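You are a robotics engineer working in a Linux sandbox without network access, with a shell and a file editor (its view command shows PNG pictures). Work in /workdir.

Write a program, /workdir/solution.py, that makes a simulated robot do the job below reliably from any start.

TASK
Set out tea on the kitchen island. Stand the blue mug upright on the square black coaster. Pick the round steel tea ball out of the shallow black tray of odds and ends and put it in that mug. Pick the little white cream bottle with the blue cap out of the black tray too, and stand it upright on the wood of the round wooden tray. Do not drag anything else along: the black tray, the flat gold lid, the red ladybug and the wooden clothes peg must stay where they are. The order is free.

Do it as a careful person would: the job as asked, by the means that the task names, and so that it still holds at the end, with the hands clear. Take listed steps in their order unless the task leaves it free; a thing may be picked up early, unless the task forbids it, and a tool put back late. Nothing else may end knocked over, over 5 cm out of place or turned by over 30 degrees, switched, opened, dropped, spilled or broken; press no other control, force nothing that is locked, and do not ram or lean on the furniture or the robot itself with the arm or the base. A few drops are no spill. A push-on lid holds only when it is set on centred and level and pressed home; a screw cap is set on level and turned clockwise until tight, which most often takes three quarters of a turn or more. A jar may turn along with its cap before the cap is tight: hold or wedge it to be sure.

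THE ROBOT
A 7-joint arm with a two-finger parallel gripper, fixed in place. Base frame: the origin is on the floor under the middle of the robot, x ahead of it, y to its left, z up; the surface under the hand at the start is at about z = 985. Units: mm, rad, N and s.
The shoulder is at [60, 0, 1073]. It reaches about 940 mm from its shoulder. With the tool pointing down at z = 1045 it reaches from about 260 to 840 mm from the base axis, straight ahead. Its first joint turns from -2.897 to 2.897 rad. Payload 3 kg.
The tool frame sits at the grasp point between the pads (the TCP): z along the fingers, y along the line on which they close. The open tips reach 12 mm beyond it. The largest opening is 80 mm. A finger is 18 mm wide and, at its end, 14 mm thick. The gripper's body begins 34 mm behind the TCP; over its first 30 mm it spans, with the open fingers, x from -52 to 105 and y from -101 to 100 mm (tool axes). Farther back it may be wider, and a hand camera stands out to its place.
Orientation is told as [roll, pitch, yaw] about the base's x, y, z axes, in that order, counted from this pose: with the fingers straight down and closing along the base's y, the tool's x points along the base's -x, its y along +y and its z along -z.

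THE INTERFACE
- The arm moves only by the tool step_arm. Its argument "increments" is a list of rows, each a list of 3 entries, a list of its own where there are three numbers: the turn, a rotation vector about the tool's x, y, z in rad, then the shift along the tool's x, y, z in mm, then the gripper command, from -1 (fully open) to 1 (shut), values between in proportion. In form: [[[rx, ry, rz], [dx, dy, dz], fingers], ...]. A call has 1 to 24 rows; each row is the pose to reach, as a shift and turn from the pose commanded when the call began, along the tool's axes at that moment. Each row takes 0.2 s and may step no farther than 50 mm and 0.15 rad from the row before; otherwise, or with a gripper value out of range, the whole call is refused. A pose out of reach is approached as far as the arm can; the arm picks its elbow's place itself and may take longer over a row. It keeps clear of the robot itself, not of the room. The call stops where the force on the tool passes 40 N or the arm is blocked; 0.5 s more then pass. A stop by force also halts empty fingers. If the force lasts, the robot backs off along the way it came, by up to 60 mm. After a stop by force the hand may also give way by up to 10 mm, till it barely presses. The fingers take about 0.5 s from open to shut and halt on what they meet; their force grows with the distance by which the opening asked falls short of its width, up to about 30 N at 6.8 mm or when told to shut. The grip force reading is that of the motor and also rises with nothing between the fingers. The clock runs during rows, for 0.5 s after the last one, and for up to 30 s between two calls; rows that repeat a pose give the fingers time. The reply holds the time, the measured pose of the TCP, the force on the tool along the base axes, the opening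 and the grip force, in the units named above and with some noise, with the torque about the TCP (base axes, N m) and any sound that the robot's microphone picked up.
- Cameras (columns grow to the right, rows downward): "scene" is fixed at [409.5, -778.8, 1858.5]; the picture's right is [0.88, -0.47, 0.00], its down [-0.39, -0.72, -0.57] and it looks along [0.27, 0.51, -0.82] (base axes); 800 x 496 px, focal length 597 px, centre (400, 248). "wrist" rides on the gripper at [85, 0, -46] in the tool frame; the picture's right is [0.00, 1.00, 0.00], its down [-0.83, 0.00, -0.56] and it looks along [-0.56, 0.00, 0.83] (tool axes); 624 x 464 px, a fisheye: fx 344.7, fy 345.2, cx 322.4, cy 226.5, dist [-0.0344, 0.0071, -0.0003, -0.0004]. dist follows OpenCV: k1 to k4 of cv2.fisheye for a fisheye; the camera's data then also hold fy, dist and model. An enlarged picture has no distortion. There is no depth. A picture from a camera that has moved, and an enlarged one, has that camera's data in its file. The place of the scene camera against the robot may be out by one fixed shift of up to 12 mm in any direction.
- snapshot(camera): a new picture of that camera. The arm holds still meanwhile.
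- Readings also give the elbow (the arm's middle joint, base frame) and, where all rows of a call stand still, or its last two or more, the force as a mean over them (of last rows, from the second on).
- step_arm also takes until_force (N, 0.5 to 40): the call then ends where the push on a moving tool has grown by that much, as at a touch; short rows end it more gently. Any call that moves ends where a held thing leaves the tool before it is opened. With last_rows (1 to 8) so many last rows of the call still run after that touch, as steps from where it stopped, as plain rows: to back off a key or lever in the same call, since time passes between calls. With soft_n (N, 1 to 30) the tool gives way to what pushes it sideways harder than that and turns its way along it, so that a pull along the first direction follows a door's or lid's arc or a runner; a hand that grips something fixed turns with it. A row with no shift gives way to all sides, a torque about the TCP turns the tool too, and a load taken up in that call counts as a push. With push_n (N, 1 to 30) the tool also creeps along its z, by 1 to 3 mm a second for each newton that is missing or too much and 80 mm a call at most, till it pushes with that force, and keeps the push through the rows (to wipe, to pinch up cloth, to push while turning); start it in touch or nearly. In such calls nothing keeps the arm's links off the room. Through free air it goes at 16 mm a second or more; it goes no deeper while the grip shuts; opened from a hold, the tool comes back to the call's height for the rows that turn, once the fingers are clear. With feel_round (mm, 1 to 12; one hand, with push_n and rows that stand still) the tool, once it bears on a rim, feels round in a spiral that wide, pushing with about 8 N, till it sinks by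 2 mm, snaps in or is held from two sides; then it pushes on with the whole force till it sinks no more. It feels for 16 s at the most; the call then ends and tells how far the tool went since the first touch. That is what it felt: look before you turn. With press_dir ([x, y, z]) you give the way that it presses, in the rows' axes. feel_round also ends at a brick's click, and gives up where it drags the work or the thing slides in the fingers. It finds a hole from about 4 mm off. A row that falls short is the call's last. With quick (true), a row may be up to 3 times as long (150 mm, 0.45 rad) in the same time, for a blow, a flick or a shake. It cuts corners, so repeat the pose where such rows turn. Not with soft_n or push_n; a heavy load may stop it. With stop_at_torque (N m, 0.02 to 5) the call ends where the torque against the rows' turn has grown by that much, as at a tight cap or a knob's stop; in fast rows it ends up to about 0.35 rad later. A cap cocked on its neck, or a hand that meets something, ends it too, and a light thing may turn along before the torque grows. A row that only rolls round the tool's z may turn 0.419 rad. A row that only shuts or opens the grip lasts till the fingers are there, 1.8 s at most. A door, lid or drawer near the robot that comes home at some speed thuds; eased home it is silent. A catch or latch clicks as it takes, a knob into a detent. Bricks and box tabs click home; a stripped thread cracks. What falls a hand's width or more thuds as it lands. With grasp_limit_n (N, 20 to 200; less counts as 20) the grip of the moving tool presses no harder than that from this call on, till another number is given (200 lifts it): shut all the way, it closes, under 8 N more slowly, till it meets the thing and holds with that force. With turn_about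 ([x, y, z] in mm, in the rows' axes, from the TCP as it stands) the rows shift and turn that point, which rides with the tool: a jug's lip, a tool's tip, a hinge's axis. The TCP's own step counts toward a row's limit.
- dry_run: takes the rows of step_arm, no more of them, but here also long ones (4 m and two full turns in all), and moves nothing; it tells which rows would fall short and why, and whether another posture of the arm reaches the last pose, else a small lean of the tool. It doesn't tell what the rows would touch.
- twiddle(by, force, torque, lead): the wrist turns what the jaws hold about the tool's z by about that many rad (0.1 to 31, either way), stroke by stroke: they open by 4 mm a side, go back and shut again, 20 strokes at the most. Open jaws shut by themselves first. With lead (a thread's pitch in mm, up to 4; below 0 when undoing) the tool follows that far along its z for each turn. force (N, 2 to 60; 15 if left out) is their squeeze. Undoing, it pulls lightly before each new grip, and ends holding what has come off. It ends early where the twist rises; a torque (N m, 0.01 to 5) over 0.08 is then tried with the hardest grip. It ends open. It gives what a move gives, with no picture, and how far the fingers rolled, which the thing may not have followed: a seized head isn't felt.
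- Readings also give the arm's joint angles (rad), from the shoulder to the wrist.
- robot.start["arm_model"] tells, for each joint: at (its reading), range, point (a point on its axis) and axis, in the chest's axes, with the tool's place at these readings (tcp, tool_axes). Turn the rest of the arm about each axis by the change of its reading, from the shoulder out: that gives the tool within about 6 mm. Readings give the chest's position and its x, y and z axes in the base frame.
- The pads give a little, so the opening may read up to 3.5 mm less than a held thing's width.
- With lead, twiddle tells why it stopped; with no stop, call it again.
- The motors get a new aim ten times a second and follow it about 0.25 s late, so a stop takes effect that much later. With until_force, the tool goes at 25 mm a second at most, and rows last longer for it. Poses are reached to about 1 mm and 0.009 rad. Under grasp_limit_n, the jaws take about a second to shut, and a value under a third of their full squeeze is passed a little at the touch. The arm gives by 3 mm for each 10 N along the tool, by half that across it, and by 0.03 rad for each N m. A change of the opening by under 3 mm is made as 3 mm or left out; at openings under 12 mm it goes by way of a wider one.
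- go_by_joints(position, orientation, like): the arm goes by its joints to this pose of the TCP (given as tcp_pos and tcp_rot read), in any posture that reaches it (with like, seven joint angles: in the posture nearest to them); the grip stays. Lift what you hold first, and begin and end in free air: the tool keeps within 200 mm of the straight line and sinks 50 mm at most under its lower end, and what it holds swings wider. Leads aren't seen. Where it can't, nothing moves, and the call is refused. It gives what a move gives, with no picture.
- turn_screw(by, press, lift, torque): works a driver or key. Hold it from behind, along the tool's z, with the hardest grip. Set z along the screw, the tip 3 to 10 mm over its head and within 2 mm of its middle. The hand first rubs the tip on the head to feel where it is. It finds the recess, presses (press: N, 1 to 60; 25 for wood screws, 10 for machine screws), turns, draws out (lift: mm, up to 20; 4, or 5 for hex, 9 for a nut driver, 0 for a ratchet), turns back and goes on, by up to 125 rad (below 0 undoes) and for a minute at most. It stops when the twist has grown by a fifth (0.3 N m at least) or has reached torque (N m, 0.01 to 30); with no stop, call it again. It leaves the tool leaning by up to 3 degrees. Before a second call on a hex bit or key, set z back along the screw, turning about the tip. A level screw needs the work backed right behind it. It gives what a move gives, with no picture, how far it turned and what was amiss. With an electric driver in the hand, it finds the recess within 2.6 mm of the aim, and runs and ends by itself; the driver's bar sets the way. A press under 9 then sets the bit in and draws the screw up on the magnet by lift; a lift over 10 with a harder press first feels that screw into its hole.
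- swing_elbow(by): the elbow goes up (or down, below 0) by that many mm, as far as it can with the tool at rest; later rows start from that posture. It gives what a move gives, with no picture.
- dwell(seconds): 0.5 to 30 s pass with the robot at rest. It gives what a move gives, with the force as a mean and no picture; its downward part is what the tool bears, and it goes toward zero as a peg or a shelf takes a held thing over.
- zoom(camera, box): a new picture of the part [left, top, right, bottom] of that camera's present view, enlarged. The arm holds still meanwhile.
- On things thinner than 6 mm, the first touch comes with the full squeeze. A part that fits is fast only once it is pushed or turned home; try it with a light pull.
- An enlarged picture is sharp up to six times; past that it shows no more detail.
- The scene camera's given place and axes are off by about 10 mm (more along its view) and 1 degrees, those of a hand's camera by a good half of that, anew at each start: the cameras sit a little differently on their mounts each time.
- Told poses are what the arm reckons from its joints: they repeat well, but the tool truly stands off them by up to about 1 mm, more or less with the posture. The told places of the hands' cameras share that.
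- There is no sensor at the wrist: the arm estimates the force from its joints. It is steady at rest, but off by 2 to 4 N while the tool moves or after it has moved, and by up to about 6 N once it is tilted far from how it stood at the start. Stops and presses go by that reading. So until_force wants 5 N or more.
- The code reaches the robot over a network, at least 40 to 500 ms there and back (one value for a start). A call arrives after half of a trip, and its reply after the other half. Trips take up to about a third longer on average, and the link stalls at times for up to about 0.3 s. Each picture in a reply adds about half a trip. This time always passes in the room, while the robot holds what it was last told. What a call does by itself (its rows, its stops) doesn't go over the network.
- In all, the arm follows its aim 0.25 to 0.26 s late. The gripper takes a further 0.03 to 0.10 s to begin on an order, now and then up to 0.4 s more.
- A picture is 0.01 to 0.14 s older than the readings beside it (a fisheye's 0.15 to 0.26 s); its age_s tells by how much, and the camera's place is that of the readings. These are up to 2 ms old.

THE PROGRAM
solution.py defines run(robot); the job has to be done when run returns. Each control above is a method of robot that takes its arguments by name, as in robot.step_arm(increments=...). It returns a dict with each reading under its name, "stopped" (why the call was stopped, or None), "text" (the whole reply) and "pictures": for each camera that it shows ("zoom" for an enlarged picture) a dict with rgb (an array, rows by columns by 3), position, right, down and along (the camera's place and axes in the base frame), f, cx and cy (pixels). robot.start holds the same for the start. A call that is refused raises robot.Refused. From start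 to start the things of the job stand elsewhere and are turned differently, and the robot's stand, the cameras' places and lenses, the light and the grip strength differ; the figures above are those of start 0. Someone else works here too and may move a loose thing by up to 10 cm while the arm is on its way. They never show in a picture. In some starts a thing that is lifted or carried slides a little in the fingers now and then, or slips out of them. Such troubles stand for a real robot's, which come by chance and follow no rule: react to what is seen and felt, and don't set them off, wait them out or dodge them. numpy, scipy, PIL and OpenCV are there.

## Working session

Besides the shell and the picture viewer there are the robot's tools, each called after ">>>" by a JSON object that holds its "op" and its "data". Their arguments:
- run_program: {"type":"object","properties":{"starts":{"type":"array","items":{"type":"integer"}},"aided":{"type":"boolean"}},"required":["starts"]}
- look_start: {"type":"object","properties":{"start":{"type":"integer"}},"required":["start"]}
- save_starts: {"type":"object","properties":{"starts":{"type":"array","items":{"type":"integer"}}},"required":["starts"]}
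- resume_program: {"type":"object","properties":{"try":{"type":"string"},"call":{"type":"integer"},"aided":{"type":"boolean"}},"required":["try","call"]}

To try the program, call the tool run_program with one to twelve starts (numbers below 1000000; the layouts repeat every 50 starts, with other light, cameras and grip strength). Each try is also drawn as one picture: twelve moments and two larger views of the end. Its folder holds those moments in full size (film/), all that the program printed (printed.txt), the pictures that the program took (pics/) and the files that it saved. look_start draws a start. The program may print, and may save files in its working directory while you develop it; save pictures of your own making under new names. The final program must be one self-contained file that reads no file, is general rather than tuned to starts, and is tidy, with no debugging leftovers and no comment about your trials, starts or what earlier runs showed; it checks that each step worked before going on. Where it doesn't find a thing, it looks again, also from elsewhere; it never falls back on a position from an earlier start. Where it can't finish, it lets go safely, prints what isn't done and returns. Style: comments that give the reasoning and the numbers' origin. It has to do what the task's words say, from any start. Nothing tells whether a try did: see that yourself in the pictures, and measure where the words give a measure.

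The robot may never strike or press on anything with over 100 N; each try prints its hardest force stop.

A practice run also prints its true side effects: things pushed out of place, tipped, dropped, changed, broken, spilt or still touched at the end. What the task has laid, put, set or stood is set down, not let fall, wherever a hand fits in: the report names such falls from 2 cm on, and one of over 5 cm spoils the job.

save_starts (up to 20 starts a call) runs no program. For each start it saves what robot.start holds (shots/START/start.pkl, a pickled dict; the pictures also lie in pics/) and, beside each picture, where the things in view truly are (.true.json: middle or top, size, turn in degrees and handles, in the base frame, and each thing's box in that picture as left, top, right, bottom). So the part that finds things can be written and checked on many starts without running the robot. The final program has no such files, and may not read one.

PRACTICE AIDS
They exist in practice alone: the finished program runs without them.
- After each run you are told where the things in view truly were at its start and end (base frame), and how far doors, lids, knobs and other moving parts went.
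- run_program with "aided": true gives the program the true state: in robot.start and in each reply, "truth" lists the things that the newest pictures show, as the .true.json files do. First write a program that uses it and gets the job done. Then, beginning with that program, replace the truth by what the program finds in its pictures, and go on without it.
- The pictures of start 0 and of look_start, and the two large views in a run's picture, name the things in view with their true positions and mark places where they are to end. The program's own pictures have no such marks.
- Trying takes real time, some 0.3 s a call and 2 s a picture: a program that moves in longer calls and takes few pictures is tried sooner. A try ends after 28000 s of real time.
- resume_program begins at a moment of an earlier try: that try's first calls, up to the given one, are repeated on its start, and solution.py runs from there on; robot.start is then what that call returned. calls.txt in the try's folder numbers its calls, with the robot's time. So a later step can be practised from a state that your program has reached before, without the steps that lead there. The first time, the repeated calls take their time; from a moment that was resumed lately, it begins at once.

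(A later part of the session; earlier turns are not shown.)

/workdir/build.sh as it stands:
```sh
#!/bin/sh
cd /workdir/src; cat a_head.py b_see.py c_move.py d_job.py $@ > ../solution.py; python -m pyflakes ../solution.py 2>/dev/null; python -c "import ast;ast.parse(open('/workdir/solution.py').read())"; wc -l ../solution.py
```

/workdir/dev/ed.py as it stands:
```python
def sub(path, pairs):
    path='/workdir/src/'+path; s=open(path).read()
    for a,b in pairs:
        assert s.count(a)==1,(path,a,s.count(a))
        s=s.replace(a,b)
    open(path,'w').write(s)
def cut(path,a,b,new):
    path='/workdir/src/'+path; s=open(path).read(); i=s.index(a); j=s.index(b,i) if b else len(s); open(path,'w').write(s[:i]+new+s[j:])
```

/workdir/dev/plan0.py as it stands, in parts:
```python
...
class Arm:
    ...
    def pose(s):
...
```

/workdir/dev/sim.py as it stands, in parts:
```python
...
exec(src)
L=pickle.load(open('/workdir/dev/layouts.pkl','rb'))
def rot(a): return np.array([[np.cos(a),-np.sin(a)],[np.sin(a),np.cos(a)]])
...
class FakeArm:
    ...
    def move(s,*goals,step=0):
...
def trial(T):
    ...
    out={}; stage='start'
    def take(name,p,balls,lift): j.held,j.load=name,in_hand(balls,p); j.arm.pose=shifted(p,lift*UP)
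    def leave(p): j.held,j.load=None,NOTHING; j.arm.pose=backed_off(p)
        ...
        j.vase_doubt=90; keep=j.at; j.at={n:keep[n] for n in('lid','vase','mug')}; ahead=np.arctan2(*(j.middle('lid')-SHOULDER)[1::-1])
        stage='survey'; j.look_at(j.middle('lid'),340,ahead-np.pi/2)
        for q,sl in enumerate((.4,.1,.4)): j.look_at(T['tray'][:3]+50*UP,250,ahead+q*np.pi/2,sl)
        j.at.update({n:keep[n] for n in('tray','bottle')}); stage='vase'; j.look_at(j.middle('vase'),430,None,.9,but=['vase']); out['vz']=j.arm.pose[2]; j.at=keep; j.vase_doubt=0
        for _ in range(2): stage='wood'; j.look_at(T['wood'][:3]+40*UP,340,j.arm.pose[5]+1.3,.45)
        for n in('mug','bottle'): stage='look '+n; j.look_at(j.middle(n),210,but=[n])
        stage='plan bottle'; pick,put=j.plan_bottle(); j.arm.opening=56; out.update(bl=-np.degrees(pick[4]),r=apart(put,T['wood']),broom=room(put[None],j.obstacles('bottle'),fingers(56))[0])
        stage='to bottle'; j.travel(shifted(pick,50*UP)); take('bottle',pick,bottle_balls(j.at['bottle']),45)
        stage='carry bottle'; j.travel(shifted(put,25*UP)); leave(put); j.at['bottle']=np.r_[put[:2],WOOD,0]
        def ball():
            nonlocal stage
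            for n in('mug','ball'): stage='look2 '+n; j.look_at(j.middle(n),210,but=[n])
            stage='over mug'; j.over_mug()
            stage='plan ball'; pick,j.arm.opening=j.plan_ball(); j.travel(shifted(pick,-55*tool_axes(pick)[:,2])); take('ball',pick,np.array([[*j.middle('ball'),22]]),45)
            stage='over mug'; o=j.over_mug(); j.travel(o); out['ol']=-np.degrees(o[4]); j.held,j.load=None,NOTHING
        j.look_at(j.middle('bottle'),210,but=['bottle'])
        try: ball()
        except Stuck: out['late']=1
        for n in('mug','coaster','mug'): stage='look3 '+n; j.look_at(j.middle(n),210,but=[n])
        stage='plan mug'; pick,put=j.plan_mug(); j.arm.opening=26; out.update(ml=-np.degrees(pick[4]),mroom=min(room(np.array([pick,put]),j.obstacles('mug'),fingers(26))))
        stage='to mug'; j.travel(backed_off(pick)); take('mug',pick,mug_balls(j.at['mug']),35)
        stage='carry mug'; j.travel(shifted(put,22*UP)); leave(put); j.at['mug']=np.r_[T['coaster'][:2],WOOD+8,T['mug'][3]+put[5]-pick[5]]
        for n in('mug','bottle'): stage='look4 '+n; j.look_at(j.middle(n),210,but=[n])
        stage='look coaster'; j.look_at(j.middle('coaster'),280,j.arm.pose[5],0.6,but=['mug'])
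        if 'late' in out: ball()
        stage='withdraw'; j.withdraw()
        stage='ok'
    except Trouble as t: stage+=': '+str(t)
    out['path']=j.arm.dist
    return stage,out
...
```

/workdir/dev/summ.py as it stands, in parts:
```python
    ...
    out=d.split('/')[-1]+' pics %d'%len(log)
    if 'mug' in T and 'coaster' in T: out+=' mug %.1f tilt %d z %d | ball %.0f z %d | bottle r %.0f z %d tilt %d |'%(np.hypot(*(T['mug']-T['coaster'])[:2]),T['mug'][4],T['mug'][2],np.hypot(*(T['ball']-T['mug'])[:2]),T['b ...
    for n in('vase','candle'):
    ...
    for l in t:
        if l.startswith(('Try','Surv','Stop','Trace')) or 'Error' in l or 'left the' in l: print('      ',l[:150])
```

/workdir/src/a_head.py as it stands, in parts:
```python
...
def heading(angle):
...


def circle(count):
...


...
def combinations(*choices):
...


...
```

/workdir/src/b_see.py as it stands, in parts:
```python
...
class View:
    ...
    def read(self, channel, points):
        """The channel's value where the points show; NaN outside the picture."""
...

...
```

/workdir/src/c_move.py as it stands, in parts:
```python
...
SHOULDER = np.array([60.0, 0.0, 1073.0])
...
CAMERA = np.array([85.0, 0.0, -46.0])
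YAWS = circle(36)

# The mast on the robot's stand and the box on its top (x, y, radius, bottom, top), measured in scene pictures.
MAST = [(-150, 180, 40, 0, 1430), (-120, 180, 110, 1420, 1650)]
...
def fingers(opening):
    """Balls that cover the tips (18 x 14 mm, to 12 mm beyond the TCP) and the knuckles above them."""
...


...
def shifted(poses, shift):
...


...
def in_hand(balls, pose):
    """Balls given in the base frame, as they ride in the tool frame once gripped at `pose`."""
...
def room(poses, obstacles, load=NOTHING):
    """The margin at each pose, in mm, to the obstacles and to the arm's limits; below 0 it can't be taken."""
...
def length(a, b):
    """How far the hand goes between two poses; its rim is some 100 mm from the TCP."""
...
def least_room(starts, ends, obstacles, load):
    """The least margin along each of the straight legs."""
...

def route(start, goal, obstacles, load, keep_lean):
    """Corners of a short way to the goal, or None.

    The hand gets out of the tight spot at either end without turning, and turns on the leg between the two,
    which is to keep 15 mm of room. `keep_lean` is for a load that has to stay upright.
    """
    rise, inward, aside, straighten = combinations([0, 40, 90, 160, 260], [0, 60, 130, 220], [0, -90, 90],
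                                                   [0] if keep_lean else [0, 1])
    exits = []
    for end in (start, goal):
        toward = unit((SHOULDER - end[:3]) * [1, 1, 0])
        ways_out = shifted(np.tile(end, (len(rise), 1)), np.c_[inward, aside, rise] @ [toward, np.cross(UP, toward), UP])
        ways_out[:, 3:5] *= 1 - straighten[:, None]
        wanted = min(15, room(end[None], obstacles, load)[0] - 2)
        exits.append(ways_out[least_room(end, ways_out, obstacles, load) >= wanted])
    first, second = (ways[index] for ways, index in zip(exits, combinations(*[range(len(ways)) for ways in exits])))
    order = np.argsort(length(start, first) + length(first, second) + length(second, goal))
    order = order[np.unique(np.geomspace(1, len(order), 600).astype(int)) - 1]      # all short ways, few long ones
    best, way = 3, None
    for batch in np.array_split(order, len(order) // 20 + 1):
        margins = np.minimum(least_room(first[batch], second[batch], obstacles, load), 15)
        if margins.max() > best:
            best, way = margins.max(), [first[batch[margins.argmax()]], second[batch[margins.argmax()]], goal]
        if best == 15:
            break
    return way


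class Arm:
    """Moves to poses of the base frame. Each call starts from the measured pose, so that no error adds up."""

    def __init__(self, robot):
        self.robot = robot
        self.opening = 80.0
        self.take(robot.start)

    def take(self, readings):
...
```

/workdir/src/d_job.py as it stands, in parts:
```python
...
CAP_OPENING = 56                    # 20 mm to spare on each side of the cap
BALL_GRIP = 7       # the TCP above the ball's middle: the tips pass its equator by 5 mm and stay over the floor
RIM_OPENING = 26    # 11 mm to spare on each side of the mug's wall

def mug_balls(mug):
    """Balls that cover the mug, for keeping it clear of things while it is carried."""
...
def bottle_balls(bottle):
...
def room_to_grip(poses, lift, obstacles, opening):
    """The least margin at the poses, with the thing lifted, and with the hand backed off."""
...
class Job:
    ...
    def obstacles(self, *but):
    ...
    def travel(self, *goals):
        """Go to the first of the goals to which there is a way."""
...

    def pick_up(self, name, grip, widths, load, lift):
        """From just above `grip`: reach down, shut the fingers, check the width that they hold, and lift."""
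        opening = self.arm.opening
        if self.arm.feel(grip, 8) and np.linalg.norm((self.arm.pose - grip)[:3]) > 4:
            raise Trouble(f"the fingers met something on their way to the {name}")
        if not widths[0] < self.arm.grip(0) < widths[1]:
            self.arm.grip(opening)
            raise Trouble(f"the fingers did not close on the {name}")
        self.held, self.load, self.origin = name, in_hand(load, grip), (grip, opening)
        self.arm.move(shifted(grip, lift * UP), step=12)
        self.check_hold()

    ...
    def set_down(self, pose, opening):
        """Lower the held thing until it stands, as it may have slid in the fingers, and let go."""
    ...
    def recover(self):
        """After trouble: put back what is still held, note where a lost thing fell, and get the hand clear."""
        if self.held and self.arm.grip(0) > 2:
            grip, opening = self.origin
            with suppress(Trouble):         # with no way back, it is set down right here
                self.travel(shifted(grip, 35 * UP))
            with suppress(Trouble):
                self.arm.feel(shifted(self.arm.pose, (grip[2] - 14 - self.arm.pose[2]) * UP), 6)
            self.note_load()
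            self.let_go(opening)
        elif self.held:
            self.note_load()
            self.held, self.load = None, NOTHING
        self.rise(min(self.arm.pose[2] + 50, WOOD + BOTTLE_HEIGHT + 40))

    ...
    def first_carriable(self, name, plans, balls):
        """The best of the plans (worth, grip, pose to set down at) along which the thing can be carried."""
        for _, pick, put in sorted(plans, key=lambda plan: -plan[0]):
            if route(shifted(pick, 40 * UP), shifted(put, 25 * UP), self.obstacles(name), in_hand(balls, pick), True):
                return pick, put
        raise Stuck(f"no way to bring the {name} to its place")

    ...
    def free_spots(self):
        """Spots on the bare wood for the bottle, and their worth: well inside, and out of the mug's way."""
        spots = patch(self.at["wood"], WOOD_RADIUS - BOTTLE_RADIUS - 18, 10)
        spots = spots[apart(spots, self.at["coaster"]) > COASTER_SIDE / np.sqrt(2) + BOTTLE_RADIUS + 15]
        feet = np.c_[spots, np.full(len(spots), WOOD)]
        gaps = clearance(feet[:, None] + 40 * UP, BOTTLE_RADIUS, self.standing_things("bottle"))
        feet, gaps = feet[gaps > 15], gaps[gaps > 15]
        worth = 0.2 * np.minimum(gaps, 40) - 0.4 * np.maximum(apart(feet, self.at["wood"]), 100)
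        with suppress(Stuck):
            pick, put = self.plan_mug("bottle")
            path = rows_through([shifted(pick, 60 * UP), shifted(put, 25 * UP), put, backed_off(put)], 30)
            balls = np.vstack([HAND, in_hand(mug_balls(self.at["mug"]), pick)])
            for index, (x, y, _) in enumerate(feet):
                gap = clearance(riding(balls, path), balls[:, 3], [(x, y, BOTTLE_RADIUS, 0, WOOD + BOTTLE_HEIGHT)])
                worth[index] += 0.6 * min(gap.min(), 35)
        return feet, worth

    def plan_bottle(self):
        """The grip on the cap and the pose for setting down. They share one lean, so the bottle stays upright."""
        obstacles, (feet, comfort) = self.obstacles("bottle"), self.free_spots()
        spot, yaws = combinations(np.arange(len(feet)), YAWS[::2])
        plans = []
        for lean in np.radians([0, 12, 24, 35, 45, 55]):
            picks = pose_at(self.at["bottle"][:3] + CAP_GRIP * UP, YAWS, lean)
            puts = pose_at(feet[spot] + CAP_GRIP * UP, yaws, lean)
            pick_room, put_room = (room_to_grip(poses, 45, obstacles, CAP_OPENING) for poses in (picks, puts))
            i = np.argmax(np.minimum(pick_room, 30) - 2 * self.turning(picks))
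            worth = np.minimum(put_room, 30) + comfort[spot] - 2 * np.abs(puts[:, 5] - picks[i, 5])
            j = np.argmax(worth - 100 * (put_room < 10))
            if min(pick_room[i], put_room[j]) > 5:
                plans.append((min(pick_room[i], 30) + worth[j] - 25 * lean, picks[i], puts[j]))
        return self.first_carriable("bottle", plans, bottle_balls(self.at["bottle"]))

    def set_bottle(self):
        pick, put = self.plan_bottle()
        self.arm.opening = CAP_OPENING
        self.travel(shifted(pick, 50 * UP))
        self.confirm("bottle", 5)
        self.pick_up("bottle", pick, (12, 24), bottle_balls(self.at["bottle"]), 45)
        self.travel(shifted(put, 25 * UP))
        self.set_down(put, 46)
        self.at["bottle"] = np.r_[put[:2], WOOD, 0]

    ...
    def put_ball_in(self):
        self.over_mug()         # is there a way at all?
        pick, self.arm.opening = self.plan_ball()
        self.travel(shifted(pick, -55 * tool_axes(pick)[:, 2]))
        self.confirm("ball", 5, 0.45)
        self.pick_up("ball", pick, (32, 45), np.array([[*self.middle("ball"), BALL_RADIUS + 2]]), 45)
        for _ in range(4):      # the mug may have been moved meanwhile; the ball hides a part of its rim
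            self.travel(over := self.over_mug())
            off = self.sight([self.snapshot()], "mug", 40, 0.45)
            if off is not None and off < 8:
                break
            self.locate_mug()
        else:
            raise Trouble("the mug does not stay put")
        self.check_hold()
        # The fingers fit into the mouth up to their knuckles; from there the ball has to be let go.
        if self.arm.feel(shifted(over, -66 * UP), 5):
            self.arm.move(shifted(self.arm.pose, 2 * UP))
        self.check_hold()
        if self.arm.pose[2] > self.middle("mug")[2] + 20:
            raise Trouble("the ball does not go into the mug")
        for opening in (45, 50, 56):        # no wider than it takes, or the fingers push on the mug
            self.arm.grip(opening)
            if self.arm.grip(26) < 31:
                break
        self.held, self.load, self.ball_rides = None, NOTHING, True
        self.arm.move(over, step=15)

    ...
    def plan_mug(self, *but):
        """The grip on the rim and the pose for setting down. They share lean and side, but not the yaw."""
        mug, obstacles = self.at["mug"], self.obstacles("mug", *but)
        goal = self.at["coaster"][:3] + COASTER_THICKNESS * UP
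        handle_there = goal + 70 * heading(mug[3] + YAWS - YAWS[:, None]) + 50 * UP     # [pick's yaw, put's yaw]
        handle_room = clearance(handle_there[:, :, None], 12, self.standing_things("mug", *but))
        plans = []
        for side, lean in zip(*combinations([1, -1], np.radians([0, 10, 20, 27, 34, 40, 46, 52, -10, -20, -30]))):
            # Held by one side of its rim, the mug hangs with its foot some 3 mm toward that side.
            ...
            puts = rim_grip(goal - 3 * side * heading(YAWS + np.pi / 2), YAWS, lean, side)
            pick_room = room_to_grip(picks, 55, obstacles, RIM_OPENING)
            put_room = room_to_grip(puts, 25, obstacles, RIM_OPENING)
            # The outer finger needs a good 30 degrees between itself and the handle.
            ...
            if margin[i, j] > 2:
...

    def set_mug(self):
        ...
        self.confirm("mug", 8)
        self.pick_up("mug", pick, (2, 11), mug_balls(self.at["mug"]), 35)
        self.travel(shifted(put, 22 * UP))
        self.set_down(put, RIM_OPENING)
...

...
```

```bash
cd /workdir && python - <<'E'
import sys; sys.path.insert(0,'/workdir/dev')
from ed import *
cut('c_move.py','def route(','class Arm:','''def ways_out(pose, obstacles, load, keep_lean):
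    """Poses that the hand can go to straight from this one, and the margin on the way to each.

    It rises, and draws back toward the shoulder or along its fingers. As the pose itself may be in a tight spot,
    a way that gets no tighter counts as free.
    """
    inward = np.arctan2(*(SHOULDER - pose[:3])[1::-1])
    rise, back, angle, straighten = combinations(
        [0, 40, 90, 160, 260], [0, 60, 130, 220], [inward, inward - 0.9, inward + 0.9, pose[5] + np.pi],
        [0] if keep_lean else [0, 1])
    poses = shifted(np.tile(pose, (len(rise), 1)), rise[:, None] * UP + back[:, None] * heading(angle))
    poses[:, 3:5] *= 1 - straighten[:, None]
    poses = np.unique(poses, axis=0)
    margins, tight = least_room(pose, poses, obstacles, load), room(pose[None], obstacles, load)[0] - 2
    passable = margins >= min(LEAST_ROOM, tight)
    return poses[passable], np.where(margins >= tight, AMPLE_ROOM, np.minimum(margins, AMPLE_ROOM))[passable]


def route(start, goal, obstacles, load, keep_lean):
    """Corners of a short and roomy way to the goal, or None. `keep_lean` is for a load that has to stay upright.

    The hand gets clear at either end first, and turns on the leg between the two.
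    """
    (outs, out_room), (ins, in_room) = (ways_out(end, obstacles, load, keep_lean) for end in (start, goal))
    i, j = combinations(range(len(outs)), range(len(ins)))
    outs, ins, end_room = outs[i], ins[j], np.minimum(out_room[i], in_room[j])
    order = np.argsort(length(start, outs) + length(outs, ins) + length(ins, goal) - 50 * end_room)
    order = order[np.unique(np.geomspace(1, len(order), 900).astype(int)) - 1]      # all short ways, few long ones
    best, way = LEAST_ROOM, None
    for batch in np.array_split(order, len(order) // 20 + 1):
        margins = np.minimum(least_room(outs[batch], ins[batch], obstacles, load), end_room[batch])
        if margins.max() > best:
            best, way = margins.max(), [outs[batch[margins.argmax()]], ins[batch[margins.argmax()]], goal]
        if best == AMPLE_ROOM:
            break
    return way


''')
sub('c_move.py',[('''YAWS = circle(36)
''','''YAWS = circle(36)
AMPLE_ROOM, LEAST_ROOM = 15.0, 3.0      # on the way; places are known to some 2 mm, and the arm cuts corners
''')])
sub('d_job.py',[("[0, 12, 24, 35, 45, 55]","[0, 12, 24, 35, 45, 55, 65]"),
('''            if route(shifted(pick, 40 * UP), shifted(put, 25 * UP), self.obstacles(name), in_hand(balls, pick), True):
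''','''            load = np.vstack([fingers(0), in_hand(balls, pick)])
            if route(shifted(pick, LIFT * UP), shifted(put, HOVER * UP), self.obstacles(name), load, True):
'''),
('''RIM_OPENING = 26 ''','''LIFT, HOVER = 40, 25                # the black tray's wall is 21 mm high, the coaster 8
RIM_OPENING = 26 '''),
("def pick_up(self, name, grip, widths, load, lift):","def pick_up(self, name, grip, widths, load):"),
("self.arm.move(shifted(grip, lift * UP), step=12)","self.arm.move(shifted(grip, LIFT * UP), step=12)"),
('bottle_balls(self.at["bottle"]), 45)','bottle_balls(self.at["bottle"]))'),
('BALL_RADIUS + 2]]), 45)','BALL_RADIUS + 2]]))'),
('mug_balls(self.at["mug"]), 35)','mug_balls(self.at["mug"]))'),
('''        self.travel(shifted(put, 25 * UP))
        self.set_down(put, 46)''','''        self.travel(shifted(put, HOVER * UP))
        self.set_down(put, 46)'''),
('self.travel(shifted(put, 22 * UP))','self.travel(shifted(put, HOVER * UP))'),
('self.travel(shifted(grip, 35 * UP))','self.travel(shifted(grip, LIFT * UP))'),
('[shifted(pick, 60 * UP), shifted(put, 25 * UP), put','[shifted(pick, 60 * UP), shifted(put, HOVER * UP), put'),
('room_to_grip(poses, 45, obstacles, CAP_OPENING) for poses in (picks, puts))','room_to_grip(poses, LIFT, obstacles, CAP_OPENING) for poses in (picks, puts))'),
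('room_to_grip(picks, 55,','room_to_grip(picks, LIFT,'),('room_to_grip(puts, 25,','room_to_grip(puts, HOVER,'),
])
s=open('/workdir/dev/sim.py').read()
s=s.replace("j.held,j.load=name,in_hand(balls,p); j.arm.pose=shifted(p,lift*UP)","j.held,j.load=name,in_hand(balls,p); j.arm.pose=shifted(p,LIFT*UP); j.arm.opening=0").replace("shifted(put,22*UP)","shifted(put,25*UP)")
open('/workdir/dev/sim.py','w').write(s)
E
cd dev; OMP_NUM_THREADS=1 python sim.py 60 80; OMP_NUM_THREADS=1 python sim.py 0 20
```

```text
60 ok yaw -49 d co 548 mug 579 vz 1380 bl 0 r 117 broom 35 ol 0 ml 34 mroom 28 path 8020 cpu 6.8
61 ok yaw -139 d co 757 mug 409 vz 1396 bl 45 r 102 broom 46 ol 0 ml 40 mroom 33 path 9543 cpu 7.1
62 ok yaw -49 d co 708 mug 487 vz 1380 bl 35 r 98 broom 32 ol 0 ml 34 mroom 41 path 8552 cpu 7.0
63 ok yaw -94 d co 761 mug 518 vz 1396 bl 35 r 76 broom 29 ol 0 ml 34 mroom 27 path 9181 cpu 7.1
64 ok yaw -139 d co 719 mug 478 vz 1380 bl 24 r 112 broom 31 ol 0 ml 34 mroom 29 path 8459 cpu 7.1
65 ok yaw 41 d co 552 mug 655 vz 1380 bl 0 r 108 broom 29 ol 0 ml 40 mroom 34 path 7653 cpu 6.8
66 ok yaw 176 d co 789 mug 476 vz 1380 bl 65 r 127 broom 20 ol 0 ml 40 mroom 23 path 12536 cpu 8.9
67 ok yaw -139 d co 666 mug 555 vz 1380 bl 55 r 117 broom 39 ol 0 ml -30 mroom 38 path 12699 cpu 8.8
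68 ok yaw -49 d co 780 mug 668 vz 1396 bl 35 r 98 broom 32 ol 0 ml 34 mroom 34 path 8155 cpu 7.2
69 ok yaw -4 d co 615 mug 768 vz 1380 bl 0 r 108 broom 29 ol 10 ml 40 mroom 32 path 8046 cpu 6.9
70 ok yaw -94 d co 779 mug 313 vz 1396 bl 55 r 108 broom 45 ol 0 ml 34 mroom 30 path 9114 cpu 8.4
71 ok yaw 176 d co 791 mug 531 vz 1396 bl 65 r 120 broom 28 ol 0 ml 40 mroom 19 path 10146 cpu 8.9
72 ok yaw -139 d co 577 mug 562 vz 1380 bl 55 r 117 broom 39 ol 0 ml 40 mroom 15 path 12411 cpu 9.9
73 ok yaw 176 d co 689 mug 518 vz 1396 bl 55 r 117 broom 37 ol 0 ml -20 mroom 36 path 12353 cpu 9.4
74 ok yaw -4 d co 559 mug 730 vz 1396 bl 0 r 130 broom 30 ol 0 ml 0 mroom 38 path 8458 cpu 6.9
75 ok yaw -139 d co 817 mug 357 vz 1396 bl 55 r 130 broom 26 ol 0 ml 27 mroom 32 path 9733 cpu 8.1
76 ok yaw -139 d co 736 mug 520 vz 1396 bl 35 r 127 broom 37 ol 0 ml 34 mroom 26 path 9736 cpu 7.1
77 ok yaw -49 d co 671 mug 845 vz 1396 bl 12 r 124 broom 32 ol 25 ml 27 mroom 30 path 9991 cpu 7.3
78 ok yaw 176 d co 650 mug 392 vz 1380 bl 55 r 117 broom 37 ol 0 ml 40 mroom 19 path 13941 cpu 10.2
79 ok yaw -49 d co 650 mug 673 vz 1396 bl 0 r 114 broom 32 ol 0 ml 40 mroom 35 path 9004 cpu 7.6
20 of 20
0 ok yaw -49 d co 775 mug 830 vz 1396 bl 0 r 117 broom 35 ol 25 ml 34 mroom 34 path 8250 cpu 7.5
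1 ok yaw -4 d co 719 mug 853 vz 1380 bl 0 r 108 broom 29 ol 30 ml 34 mroom 26 path 10113 cpu 7.7
2 ok yaw 41 d co 604 mug 613 vz 1396 bl 0 r 108 broom 29 ol 0 ml 40 mroom 29 path 7578 cpu 7.2
3 ok yaw 41 d co 722 mug 774 vz 1396 bl 0 r 112 broom 31 ol 10 ml 40 mroom 32 path 8459 cpu 7.2
4 ok yaw -4 d co 629 mug 771 vz 1380 bl 0 r 108 broom 29 ol 10 ml 40 mroom 32 path 7875 cpu 7.1
5 ok yaw 41 d co 725 mug 756 vz 1396 bl 0 r 108 broom 29 ol 5 ml 40 mroom 28 path 9181 cpu 7.2
6 ok yaw 41 d co 610 mug 606 vz 1396 bl 0 r 108 broom 29 ol 0 ml 40 mroom 34 path 8599 cpu 7.2
7 ok yaw -4 d co 577 mug 585 vz 1380 bl 0 r 112 broom 30 ol 0 ml 40 mroom 42 path 7874 cpu 7.4
8 ok yaw 41 d co 648 mug 639 vz 1396 bl 0 r 122 broom 32 ol 0 ml 10 mroom 30 path 8196 cpu 6.6
9 ok yaw 41 d co 582 mug 882 vz 1396 bl 0 r 126 broom 30 ol 40 ml 40 mroom 28 path 11126 cpu 7.7
10 ok yaw 41 d co 845 mug 888 vz 1337 bl 24 r 95 broom 36 ol 40 ml 40 mroom 29 path 8114 cpu 7.5
11 ok yaw -4 d co 708 mug 699 vz 1396 bl 0 r 108 broom 29 ol 0 ml 40 mroom 37 path 8702 cpu 6.9
12 ok yaw -4 d co 553 mug 818 vz 1380 bl 0 r 108 broom 29 ol 20 ml 34 mroom 27 path 9851 cpu 6.8
13 ok yaw 41 d co 674 mug 749 vz 1380 bl 0 r 108 broom 29 ol 5 ml 34 mroom 28 path 8676 cpu 6.9
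14 ok yaw -49 d co 697 mug 468 vz 1380 bl 35 r 98 broom 32 ol 0 ml 34 mroom 36 path 9123 cpu 6.8
15 ok yaw 41 d co 721 mug 684 vz 1380 bl 0 r 108 broom 29 ol 0 ml 40 mroom 28 path 7013 cpu 6.6
16 ok yaw -139 d co 592 mug 341 vz 1380 bl 24 r 117 broom 21 ol 0 ml 40 mroom 23 path 10308 cpu 7.7
17 ok yaw -4 d co 554 mug 799 vz 1380 bl 0 r 108 broom 29 ol 15 ml 34 mroom 27 path 9024 cpu 7.0
18 ok yaw -4 d co 683 mug 898 vz 1380 bl 0 r 120 broom 30 ol 45 ml 40 mroom 31 path 9728 cpu 7.4
19 ok yaw -4 d co 587 mug 894 vz 1380 bl 0 r 112 broom 30 ol 40 ml 40 mroom 38 path 9566 cpu 7.0
20 of 20
```

```bash
cd /workdir && ./build.sh z_dev.py && python - <<'E'
s=open('/workdir/dev/summ.py').read()
s=s.replace("l.startswith(('Try','Surv','Stop','Trace')) or 'Error' in l or 'left the' in l","l.startswith(('Trou','Surv','Stop','Trace')) or 'Error' in l or 'TEXT' in l or ('~' in l and not l.endswith('tilt 0'))")
s=s.replace("if 'mug' in T and 'coaster' in T:","if {'mug','coaster','ball','bottle','wood'}<=T.keys():")
open('/workdir/dev/summ.py','w').write(s)
E
```

```text
1225 ../solution.py
```

>>> {"op": "run_program", "data": {"starts": [3,5,15,16,9,14], "aided": true}}

```text
start 3: the program ran to its end; ended at 196 s after 86 calls; force stops 0; side effects: none; picture: runs/015_start3/film.png
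truly, at the start (base frame, mm): mug middle [420.0, 663.0, 1031.0], turned -115.0 degrees; slate coaster middle [124.0, 719.0, 1020.0], turned 61.0 degrees; tea ball middle [230.0, 407.0, 1009.0], turned 45.0 degrees; miniature bottle middle [282.0, 472.0, 1051.0], turned 45.0 degrees; wooden turntable tray middle [40.0, 783.0, 1002.0], turned 41.0 degrees; canning lid middle [186.0, 363.0, 990.0], turned 45.0 degrees; ladybug magnet middle [238.0, 455.0, 998.0], turned 45.0 degrees; clothes peg middle [297.0, 417.0, 994.0], turned 45.0 degrees; black drip tray middle [230.0, 407.0, 997.0], turned 45.0 degrees
truly, at the end (base frame, mm): mug middle [123.0, 702.0, 1070.0], turned -95.0 degrees; slate coaster middle [124.0, 720.0, 1020.0], turned 61.0 degrees; miniature bottle middle [-10.0, 685.0, 1078.0], turned -135.0 degrees; wooden turntable tray middle [40.0, 783.0, 1002.0], turned 41.0 degrees; canning lid middle [186.0, 363.0, 990.0], turned 45.0 degrees; ladybug magnet middle [238.0, 455.0, 998.0], turned 45.0 degrees; clothes peg middle [297.0, 417.0, 994.0], turned 45.0 degrees; black drip tray middle [230.0, 407.0, 997.0], turned 45.0 degrees

start 5: the program ran to its end; ended at 234 s after 89 calls; force stops 0; side effects: none; picture: runs/015_start5/film.png
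truly, at the start (base frame, mm): mug middle [528.0, 593.0, 1031.0], turned 143.0 degrees; slate coaster middle [120.0, 723.0, 1020.0], turned 61.0 degrees; tea ball middle [226.0, 410.0, 1009.0], turned 45.0 degrees; miniature bottle middle [278.0, 476.0, 1051.0], turned 45.0 degrees; wooden turntable tray middle [36.0, 786.0, 1002.0], turned 41.0 degrees; canning lid middle [183.0, 366.0, 990.0], turned 45.0 degrees; ladybug magnet middle [235.0, 458.0, 998.0], turned 45.0 degrees; clothes peg middle [294.0, 421.0, 994.0], turned 45.0 degrees; black drip tray middle [226.0, 410.0, 997.0], turned 45.0 degrees; jar candle middle [-13.0, 797.0, 1063.0], turned 41.0 degrees; dried flower bunch middle [92.0, 829.0, 1182.0], turned 41.0 degrees
truly, at the end (base frame, mm): mug middle [103.0, 730.0, 1070.0], turned 163.0 degrees; slate coaster middle [120.0, 723.0, 1020.0], turned 61.0 degrees; tea ball middle [117.0, 740.0, 1052.0], turned -42.0 degrees; miniature bottle middle [-3.0, 687.0, 1078.0], turned -135.0 degrees; wooden turntable tray middle [36.0, 786.0, 1002.0], turned 41.0 degrees; canning lid middle [183.0, 366.0, 990.0], turned 45.0 degrees; ladybug magnet middle [235.0, 458.0, 998.0], turned 45.0 degrees; clothes peg middle [294.0, 421.0, 994.0], turned 45.0 degrees; black drip tray middle [226.0, 410.0, 997.0], turned 45.0 degrees

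start 15: the program ran to its end; ended at 456 s after 151 calls; force stops 0; side effects: mug tipped; picture: runs/015_start15/film.png
truly, at the start (base frame, mm): mug middle [416.0, 563.0, 1031.0], turned -147.0 degrees; slate coaster middle [209.0, 705.0, 1020.0], turned 61.0 degrees; tea ball middle [315.0, 392.0, 1009.0], turned 45.0 degrees; miniature bottle middle [367.0, 457.0, 1051.0], turned 45.0 degrees; wooden turntable tray middle [125.0, 768.0, 1002.0], turned 41.0 degrees; canning lid middle [272.0, 348.0, 990.0], turned 45.0 degrees; ladybug magnet middle [324.0, 440.0, 998.0], turned 45.0 degrees; clothes peg middle [383.0, 402.0, 994.0], turned 45.0 degrees; black drip tray middle [315.0, 392.0, 997.0], turned 45.0 degrees; dried flower bunch middle [181.0, 810.0, 1182.0], turned 41.0 degrees
truly, at the end (base frame, mm): mug middle [286.0, 543.0, 1021.0], turned -160.0 degrees; slate coaster middle [209.0, 705.0, 1020.0], turned 61.0 degrees; tea ball middle [299.0, 561.0, 1011.0], turned 4.0 degrees; miniature bottle middle [73.0, 667.0, 1078.0], turned -134.0 degrees; wooden turntable tray middle [125.0, 768.0, 1002.0], turned 41.0 degrees; canning lid middle [271.0, 347.0, 990.0], turned 45.0 degrees; ladybug magnet middle [324.0, 439.0, 998.0], turned 45.0 degrees; clothes peg middle [383.0, 402.0, 994.0], turned 45.0 degrees; black drip tray middle [316.0, 391.0, 997.0], turned 45.0 degrees

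start 16: the program ran to its end; ended at 518 s after 195 calls; force stops 0; side effects: mug tipped; picture: runs/015_start16/film.png
truly, at the start (base frame, mm): mug middle [144.0, 347.0, 1031.0], turned 108.0 degrees; slate coaster middle [610.0, 220.0, 1020.0], turned -119.0 degrees; tea ball middle [504.0, 532.0, 1009.0], turned -135.0 degrees; miniature bottle middle [453.0, 467.0, 1051.0], turned -135.0 degrees; wooden turntable tray middle [695.0, 156.0, 1002.0], turned -139.0 degrees; canning lid middle [548.0, 576.0, 990.0], turned -135.0 degrees; ladybug magnet middle [496.0, 484.0, 998.0], turned -135.0 degrees; clothes peg middle [437.0, 522.0, 994.0], turned -135.0 degrees; black drip tray middle [504.0, 532.0, 997.0], turned -135.0 degrees
truly, at the end (base frame, mm): mug middle [323.0, 182.0, 1030.0], turned -20.0 degrees; slate coaster middle [610.0, 220.0, 1020.0], turned -119.0 degrees; miniature bottle middle [736.0, 267.0, 1078.0], turned 172.0 degrees; wooden turntable tray middle [695.0, 156.0, 1002.0], turned -139.0 degrees; canning lid middle [548.0, 576.0, 990.0], turned -135.0 degrees; ladybug magnet middle [496.0, 484.0, 998.0], turned -135.0 degrees; clothes peg middle [437.0, 522.0, 994.0], turned -135.0 degrees; black drip tray middle [504.0, 532.0, 997.0], turned -135.0 degrees; dried flower bunch middle [638.0, 114.0, 1182.0], turned -139.0 degrees; orange vase middle [638.0, 114.0, 1107.0], turned -139.0 degrees
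truly, parts that move: right island drawer slides from 0 (shut) to 360 (open) mm: 0 at the start, 0 to 0 on the way, 0 at the end; left island drawer slides from 0 (shut) to 360 (open) mm: 0 at the start, 0 to 0 on the way, 0 at the end

start 9: the program ran to its end; ended at 251 s after 98 calls; force stops 0; side effects: none; picture: runs/015_start9/film.png
truly, at the start (base frame, mm): mug middle [741.0, 580.0, 1031.0], turned -11.0 degrees; slate coaster middle [237.0, 554.0, 1020.0], turned -48.0 degrees; tea ball middle [419.0, 288.0, 1009.0], turned 45.0 degrees; miniature bottle middle [471.0, 353.0, 1051.0], turned 45.0 degrees; wooden turntable tray middle [229.0, 664.0, 1002.0], turned 41.0 degrees; canning lid middle [376.0, 244.0, 990.0], turned 45.0 degrees; ladybug magnet middle [428.0, 336.0, 998.0], turned 45.0 degrees; clothes peg middle [487.0, 298.0, 994.0], turned 45.0 degrees; black drip tray middle [419.0, 288.0, 997.0], turned 45.0 degrees; dried flower bunch middle [285.0, 706.0, 1182.0], turned 41.0 degrees
truly, at the end (base frame, mm): mug middle [255.0, 553.0, 1070.0], turned -6.0 degrees; slate coaster middle [237.0, 554.0, 1020.0], turned -48.0 degrees; miniature bottle middle [106.0, 622.0, 1078.0], turned -148.0 degrees; wooden turntable tray middle [229.0, 664.0, 1002.0], turned 41.0 degrees; canning lid middle [376.0, 244.0, 990.0], turned 45.0 degrees; ladybug magnet middle [428.0, 336.0, 998.0], turned 45.0 degrees; clothes peg middle [487.0, 298.0, 994.0], turned 45.0 degrees; black drip tray middle [419.0, 288.0, 997.0], turned 45.0 degrees; dried flower bunch middle [285.0, 706.0, 1182.0], turned 41.0 degrees; jar candle middle [180.0, 675.0, 1063.0], turned 41.0 degrees; orange vase middle [285.0, 706.0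, 1107.0], turned 41.0 degrees; woven place mat middle [250.0, 655.0, 986.0], turned 41.0 degrees

start 14: the program ran to its end; ended at 239 s after 94 calls; force stops 0; side effects: none; picture: runs/015_start14/film.png
truly, at the start (base frame, mm): mug middle [503.0, 131.0, 1031.0], turned 122.0 degrees; slate coaster middle [519.0, 525.0, 1020.0], turned -29.0 degrees; tea ball middle [206.0, 419.0, 1009.0], turned -45.0 degrees; miniature bottle middle [272.0, 367.0, 1051.0], turned -45.0 degrees; wooden turntable tray middle [583.0, 609.0, 1002.0], turned -49.0 degrees; canning lid middle [163.0, 462.0, 990.0], turned -45.0 degrees; ladybug magnet middle [255.0, 410.0, 998.0], turned -45.0 degrees; clothes peg middle [217.0, 351.0, 994.0], turned -45.0 degrees; black drip tray middle [206.0, 419.0, 997.0], turned -45.0 degrees
truly, at the end (base frame, mm): mug middle [506.0, 536.0, 1070.0], turned 141.0 degrees; slate coaster middle [519.0, 525.0, 1020.0], turned -29.0 degrees; miniature bottle middle [493.0, 649.0, 1078.0], turned 145.0 degrees; wooden turntable tray middle [583.0, 609.0, 1002.0], turned -49.0 degrees; canning lid middle [163.0, 462.0, 990.0], turned -45.0 degrees; ladybug magnet middle [255.0, 410.0, 998.0], turned -45.0 degrees; clothes peg middle [217.0, 351.0, 994.0], turned -45.0 degrees; black drip tray middle [206.0, 419.0, 997.0], turned -45.0 degrees; dried flower bunch middle [625.0, 553.0, 1182.0], turned -49.0 degrees; orange vase middle [625.0, 553.0, 1107.0], turned -49.0 degrees
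```

```bash
cd /workdir && python dev/summ.py 015; for s in 15 16; do echo == $s; grep -n "confirm<set_mug" runs/015_start$s/out.txt | head -3; awk '/confirm<set_mug/{f=1} f' runs/015_start$s/out.txt | head -32 | cut -c1-170; done
```

```text
015_start3 pics 25 mug 1.6 tilt 0 z 1024 | ball 5 z 6 | bottle r 110 z 1016 tilt 0 | vase 2 candle 2 ['Tea is set out.']
          ~ ball [199. 272. 111.] z 1100.0 tilt 10
015_start5 pics 26 mug 2.1 tilt 0 z 1024 | ball 16 z 8 | bottle r 106 z 1016 tilt 0 | vase 2 candle 1 ['Tea is set out.']
          ~ ball [316. 172. 108.] z 1097.0 tilt 5
          ~ ball [   2.   15. -104.] z 993.0 tilt 36
          ~ ball [-427.  143.   39.] z 1032.0 tilt 35
015_start9 pics 27 mug 1.7 tilt 0 z 1024 | ball 10 z 4 | bottle r 130 z 1016 tilt 0 | vase 0 candle 2 ['Tea is set out.']
       Trouble: the arm was stopped: stopped in row 5: the held thing left the tool; the commanded pose is now the measured one
          ~ ball [302. 293. 107.] z 1096.0 tilt 40
          ~ ball [   0.   -8. -107.] z 989.0 tilt 63
          ~ ball [-484.  -28.   39.] z 1028.0 tilt 63
015_start14 pics 27 mug 2.5 tilt 0 z 1024 | ball 3 z 6 | bottle r 98 z 1016 tilt 0 | vase 1 candle 1 ['Tea is set out.']
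          ~ ball [ 305. -306.  110.] z 1099.0 tilt 1
015_start15 pics 51 mug 182.2 tilt 79 z 946 | ball 13 z 45 | bottle r 114 z 1016 tilt 0 | vase 1 candle 1 ['Not done: the tea ball in the mug; the mug on the coaster.']
       Trouble: the arm was stopped: stopped in row 11: the held thing left the tool; the commanded pose is now the measured one
          ~ mug [-128.  -24.  -39.] z 946.0 tilt 79
          ~ ball [-133.   -7.    0.] z 991.0 tilt 107
       Trouble: the mug is not to be seen
       Trouble: the mug is not to be seen
       Trouble: the mug is not to be seen
       Trouble: the mug is not to be seen
       Trouble: the mug is not to be seen
015_start16 pics 71 mug 306.9 tilt 46 z 946 | ball 5 z 48 | bottle r 118 z 1016 tilt 0 | vase 1 ['Not done: the tea ball in the mug; the mug on the coaster.']
       Trouble: the arm was stopped: stopped in row 5: the held thing left the tool; the commanded pose is now the measured one
          ~ ball [  13.    7. -106.] z 993.0 tilt 38
       Trouble: the arm was stopped: stopped in row 20: the held thing left the tool; the commanded pose is now the measured one
          ~ ball [139. -86.  -5.] z 988.0 tilt 115
       Trouble: the arm was stopped: stopped in row 5: the held thing left the tool; the commanded pose is now the measured one
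          ~ mug [ -2. -64. -39.] z 946.0 tilt 46
          ~ ball [  1. -66.   6.] z 994.0 tilt 96
       Trouble: the mug is not to be seen
       Trouble: the mug is not to be seen
       Trouble: the mug is not to be seen
       Trouble: the mug is not to be seen
       Trouble: the mug is not to be seen
== 15
74:#18 confirm<set_mug<achieve [ 470.  560. 1121.] [ -0. -27.  90.] t 165.3
#18 confirm<set_mug<achieve [ 470.  560. 1121.] [ -0. -27.  90.] t 165.3
    find mug 1.00 err [-2.7 -0.7  0. ] 
    arm [469.2, 569.8, 1063.7] w 5.9 F [0.1, 0.1, 0.4] 
    arm [243.6, 695.5, 1127.9] w 0.0 F [1.4, -0.3, 0.2] stopped in row 11: the held thing left the tool; the command
Trouble: the arm was stopped: stopped in row 11: the held thing left the tool; the commanded pose is now the measured one
    arm [243.8, 695.3, 1127.6] w 0.0 F [1.1, -0.1, 0.9] 
   ~ mug [-128.  -24.  -39.] z 946.0 tilt 79
   ~ ball [-133.   -7.    0.] z 991.0 tilt 107
#19 look_at<locate<mug_is_set [ 291.  668. 1199.] [  0.  30. -20.] t 189.3
    find mug 0.19 err [-72.1 215.2  70. ] NO
#20 look_at<locate<mug_is_set [ 203.  631. 1276.] [ -0. -20.  90.] t 198.9
    find mug 0.18 err [-221.1  169.4   70. ] NO
#21 look_at<locate<mug_is_set [  92.  660. 1308.] [  0.  30. 200.] t 207.8
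    find mug 0.18 err [-78.1 -54.1  39. ] NO
#22 look_at<locate<mug_is_set [ 158.  582. 1356.] [ -0.  30. 250.] t 213.2
    find mug 0.34 err [ -57.4 -150.    43. ] NO
#23 look_at<locate<mug_is_set [  74.  594. 1377.] [  0. -10.  40.] t 225.4
    find mug 0.27 err [36.7 25.4 39. ] NO
#24 look_at<locate<mug_is_set [ 364.  505. 1395.] [ -0. -30. 130.] t 232.4
    find mug 0.35 err [-234.  -209.2   39. ] NO
Trouble: the mug is not to be seen
#25 look_at<locate<bottle_is_set [  15.  657. 1259.] [ -0.  30. 190.] t 240.5
    find bottle 1.00 err [ 0.1 -1.6  0. ] 
#26 look_at<locate<locate_mug [ 142.  628. 1200.] [ -0.  30. 230.] t 244.3
    find mug 0.14 err [-50.9  93.   39. ] NO
#27 look_at<locate<locate_mug [ 295.  646. 1258.] [ -0.  30. -30.] t 256.4
    find mug 0.25 err [-75.3 -18.7  39. ] NO
#28 look_at<locate<locate_mug [ 192.  644. 1330.] [  0. -10.  79.] t 265.0
    find mug 0.21 err [-250.4  177.9   70. ] NO
#29 look_at<locate<locate_mug [  92.  637. 1357.] [  0.  30. 210.] t 274.3
    find mug 0.24 err [-73.4 -59.9  39. ] NO
#30 look_at<locate<locate_mug [ 155.  571. 1405.] [  0.  30. 250.] t 278.8
== 16
100:#24 confirm<set_mug<achieve [ 177.  300. 1124.] [  0. -40. 200.] t 203.4
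115:#28 confirm<set_mug<achieve [ 289.  217. 1123.] [ -0. -40. 130.] t 234.2
#24 confirm<set_mug<achieve [ 177.  300. 1124.] [  0. -40. 200.] t 203.4
    find mug 1.00 err [0.1 2.6 0. ] 
    arm [165.8, 295.0, 1068.2] w 6.4 F [1.2, -1.0, -0.6] 
    arm [351.5, 242.1, 1142.4] w 0.0 F [0.9, 2.6, -0.8] stopped in row 20: the held thing left the tool; the command
Trouble: the arm was stopped: stopped in row 20: the held thing left the tool; the commanded pose is now the measured one
    arm [351.6, 242.3, 1142.1] w 0.0 F [1.5, 2.5, -0.4] 
   ~ mug [157. -76.   0.] z 985.0 tilt 0
   ~ ball [139. -86.  -5.] z 988.0 tilt 115
#25 look_at<locate<set_mug [ 627.  312. 1146.] [ 0. 30. 80.] t 222.5
    find coaster 1.00 err [ 0.8 -0.3  0. ] 
#26 look_at<locate<locate_mug [ 403.  290. 1204.] [-0. 30. 80.] t 225.9
    find mug 1.00 err [0.3 0.2 0. ] 
#27 look_at<locate<locate_mug [ 318.  310. 1205.] [-0. 30. 80.] t 228.2
    find mug 1.00 err [1.5 0.6 0. ] 
    handle -2.0
#28 confirm<set_mug<achieve [ 289.  217. 1123.] [ -0. -40. 130.] t 234.2
    find mug 0.99 err [2. 2. 0.] 
    arm [280.6, 227.2, 1068.1] w 6.0 F [1.3, 1.3, -1.0] 
    arm [327.9, 181.6, 1149.0] w 0.0 F [0.6, 1.9, -0.1] stopped in row 5: the held thing left the tool; the commande
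Trouble: the arm was stopped: stopped in row 5: the held thing left the tool; the commanded pose is now the measured one
    arm [327.6, 181.7, 1148.9] w 0.0 F [1.1, 1.5, -0.1] 
   ~ mug [ -2. -64. -39.] z 946.0 tilt 46
   ~ ball [  1. -66.   6.] z 994.0 tilt 96
#29 look_at<locate<set_mug [ 563.  302. 1146.] [ -0.  30. 120.] t 250.8
    find coaster 1.00 err [ 1.2 -0.2  0. ] 
#30 look_at<locate<locate_mug [ 334.  251. 1206.] [  0.  30. 120.] t 254.1
    find mug 0.43 err [36.1 13.8 39. ] NO
#31 look_at<locate<locate_mug [ 369.  206. 1273.] [ -1.  10. 210.] t 259.4
    find mug 1.00 err [32.5 11.9 39. ] 
#32 look_at<locate<locate_mug [ 275.  165. 1214.] [  0.  20. 210.] t 262.0
    find mug 0.47 err [38.2 15.5 39. ] NO
#33 look_at<locate<locate_mug [ 331.  206. 1274.] [ -0.  10. -40.] t 272.0
```

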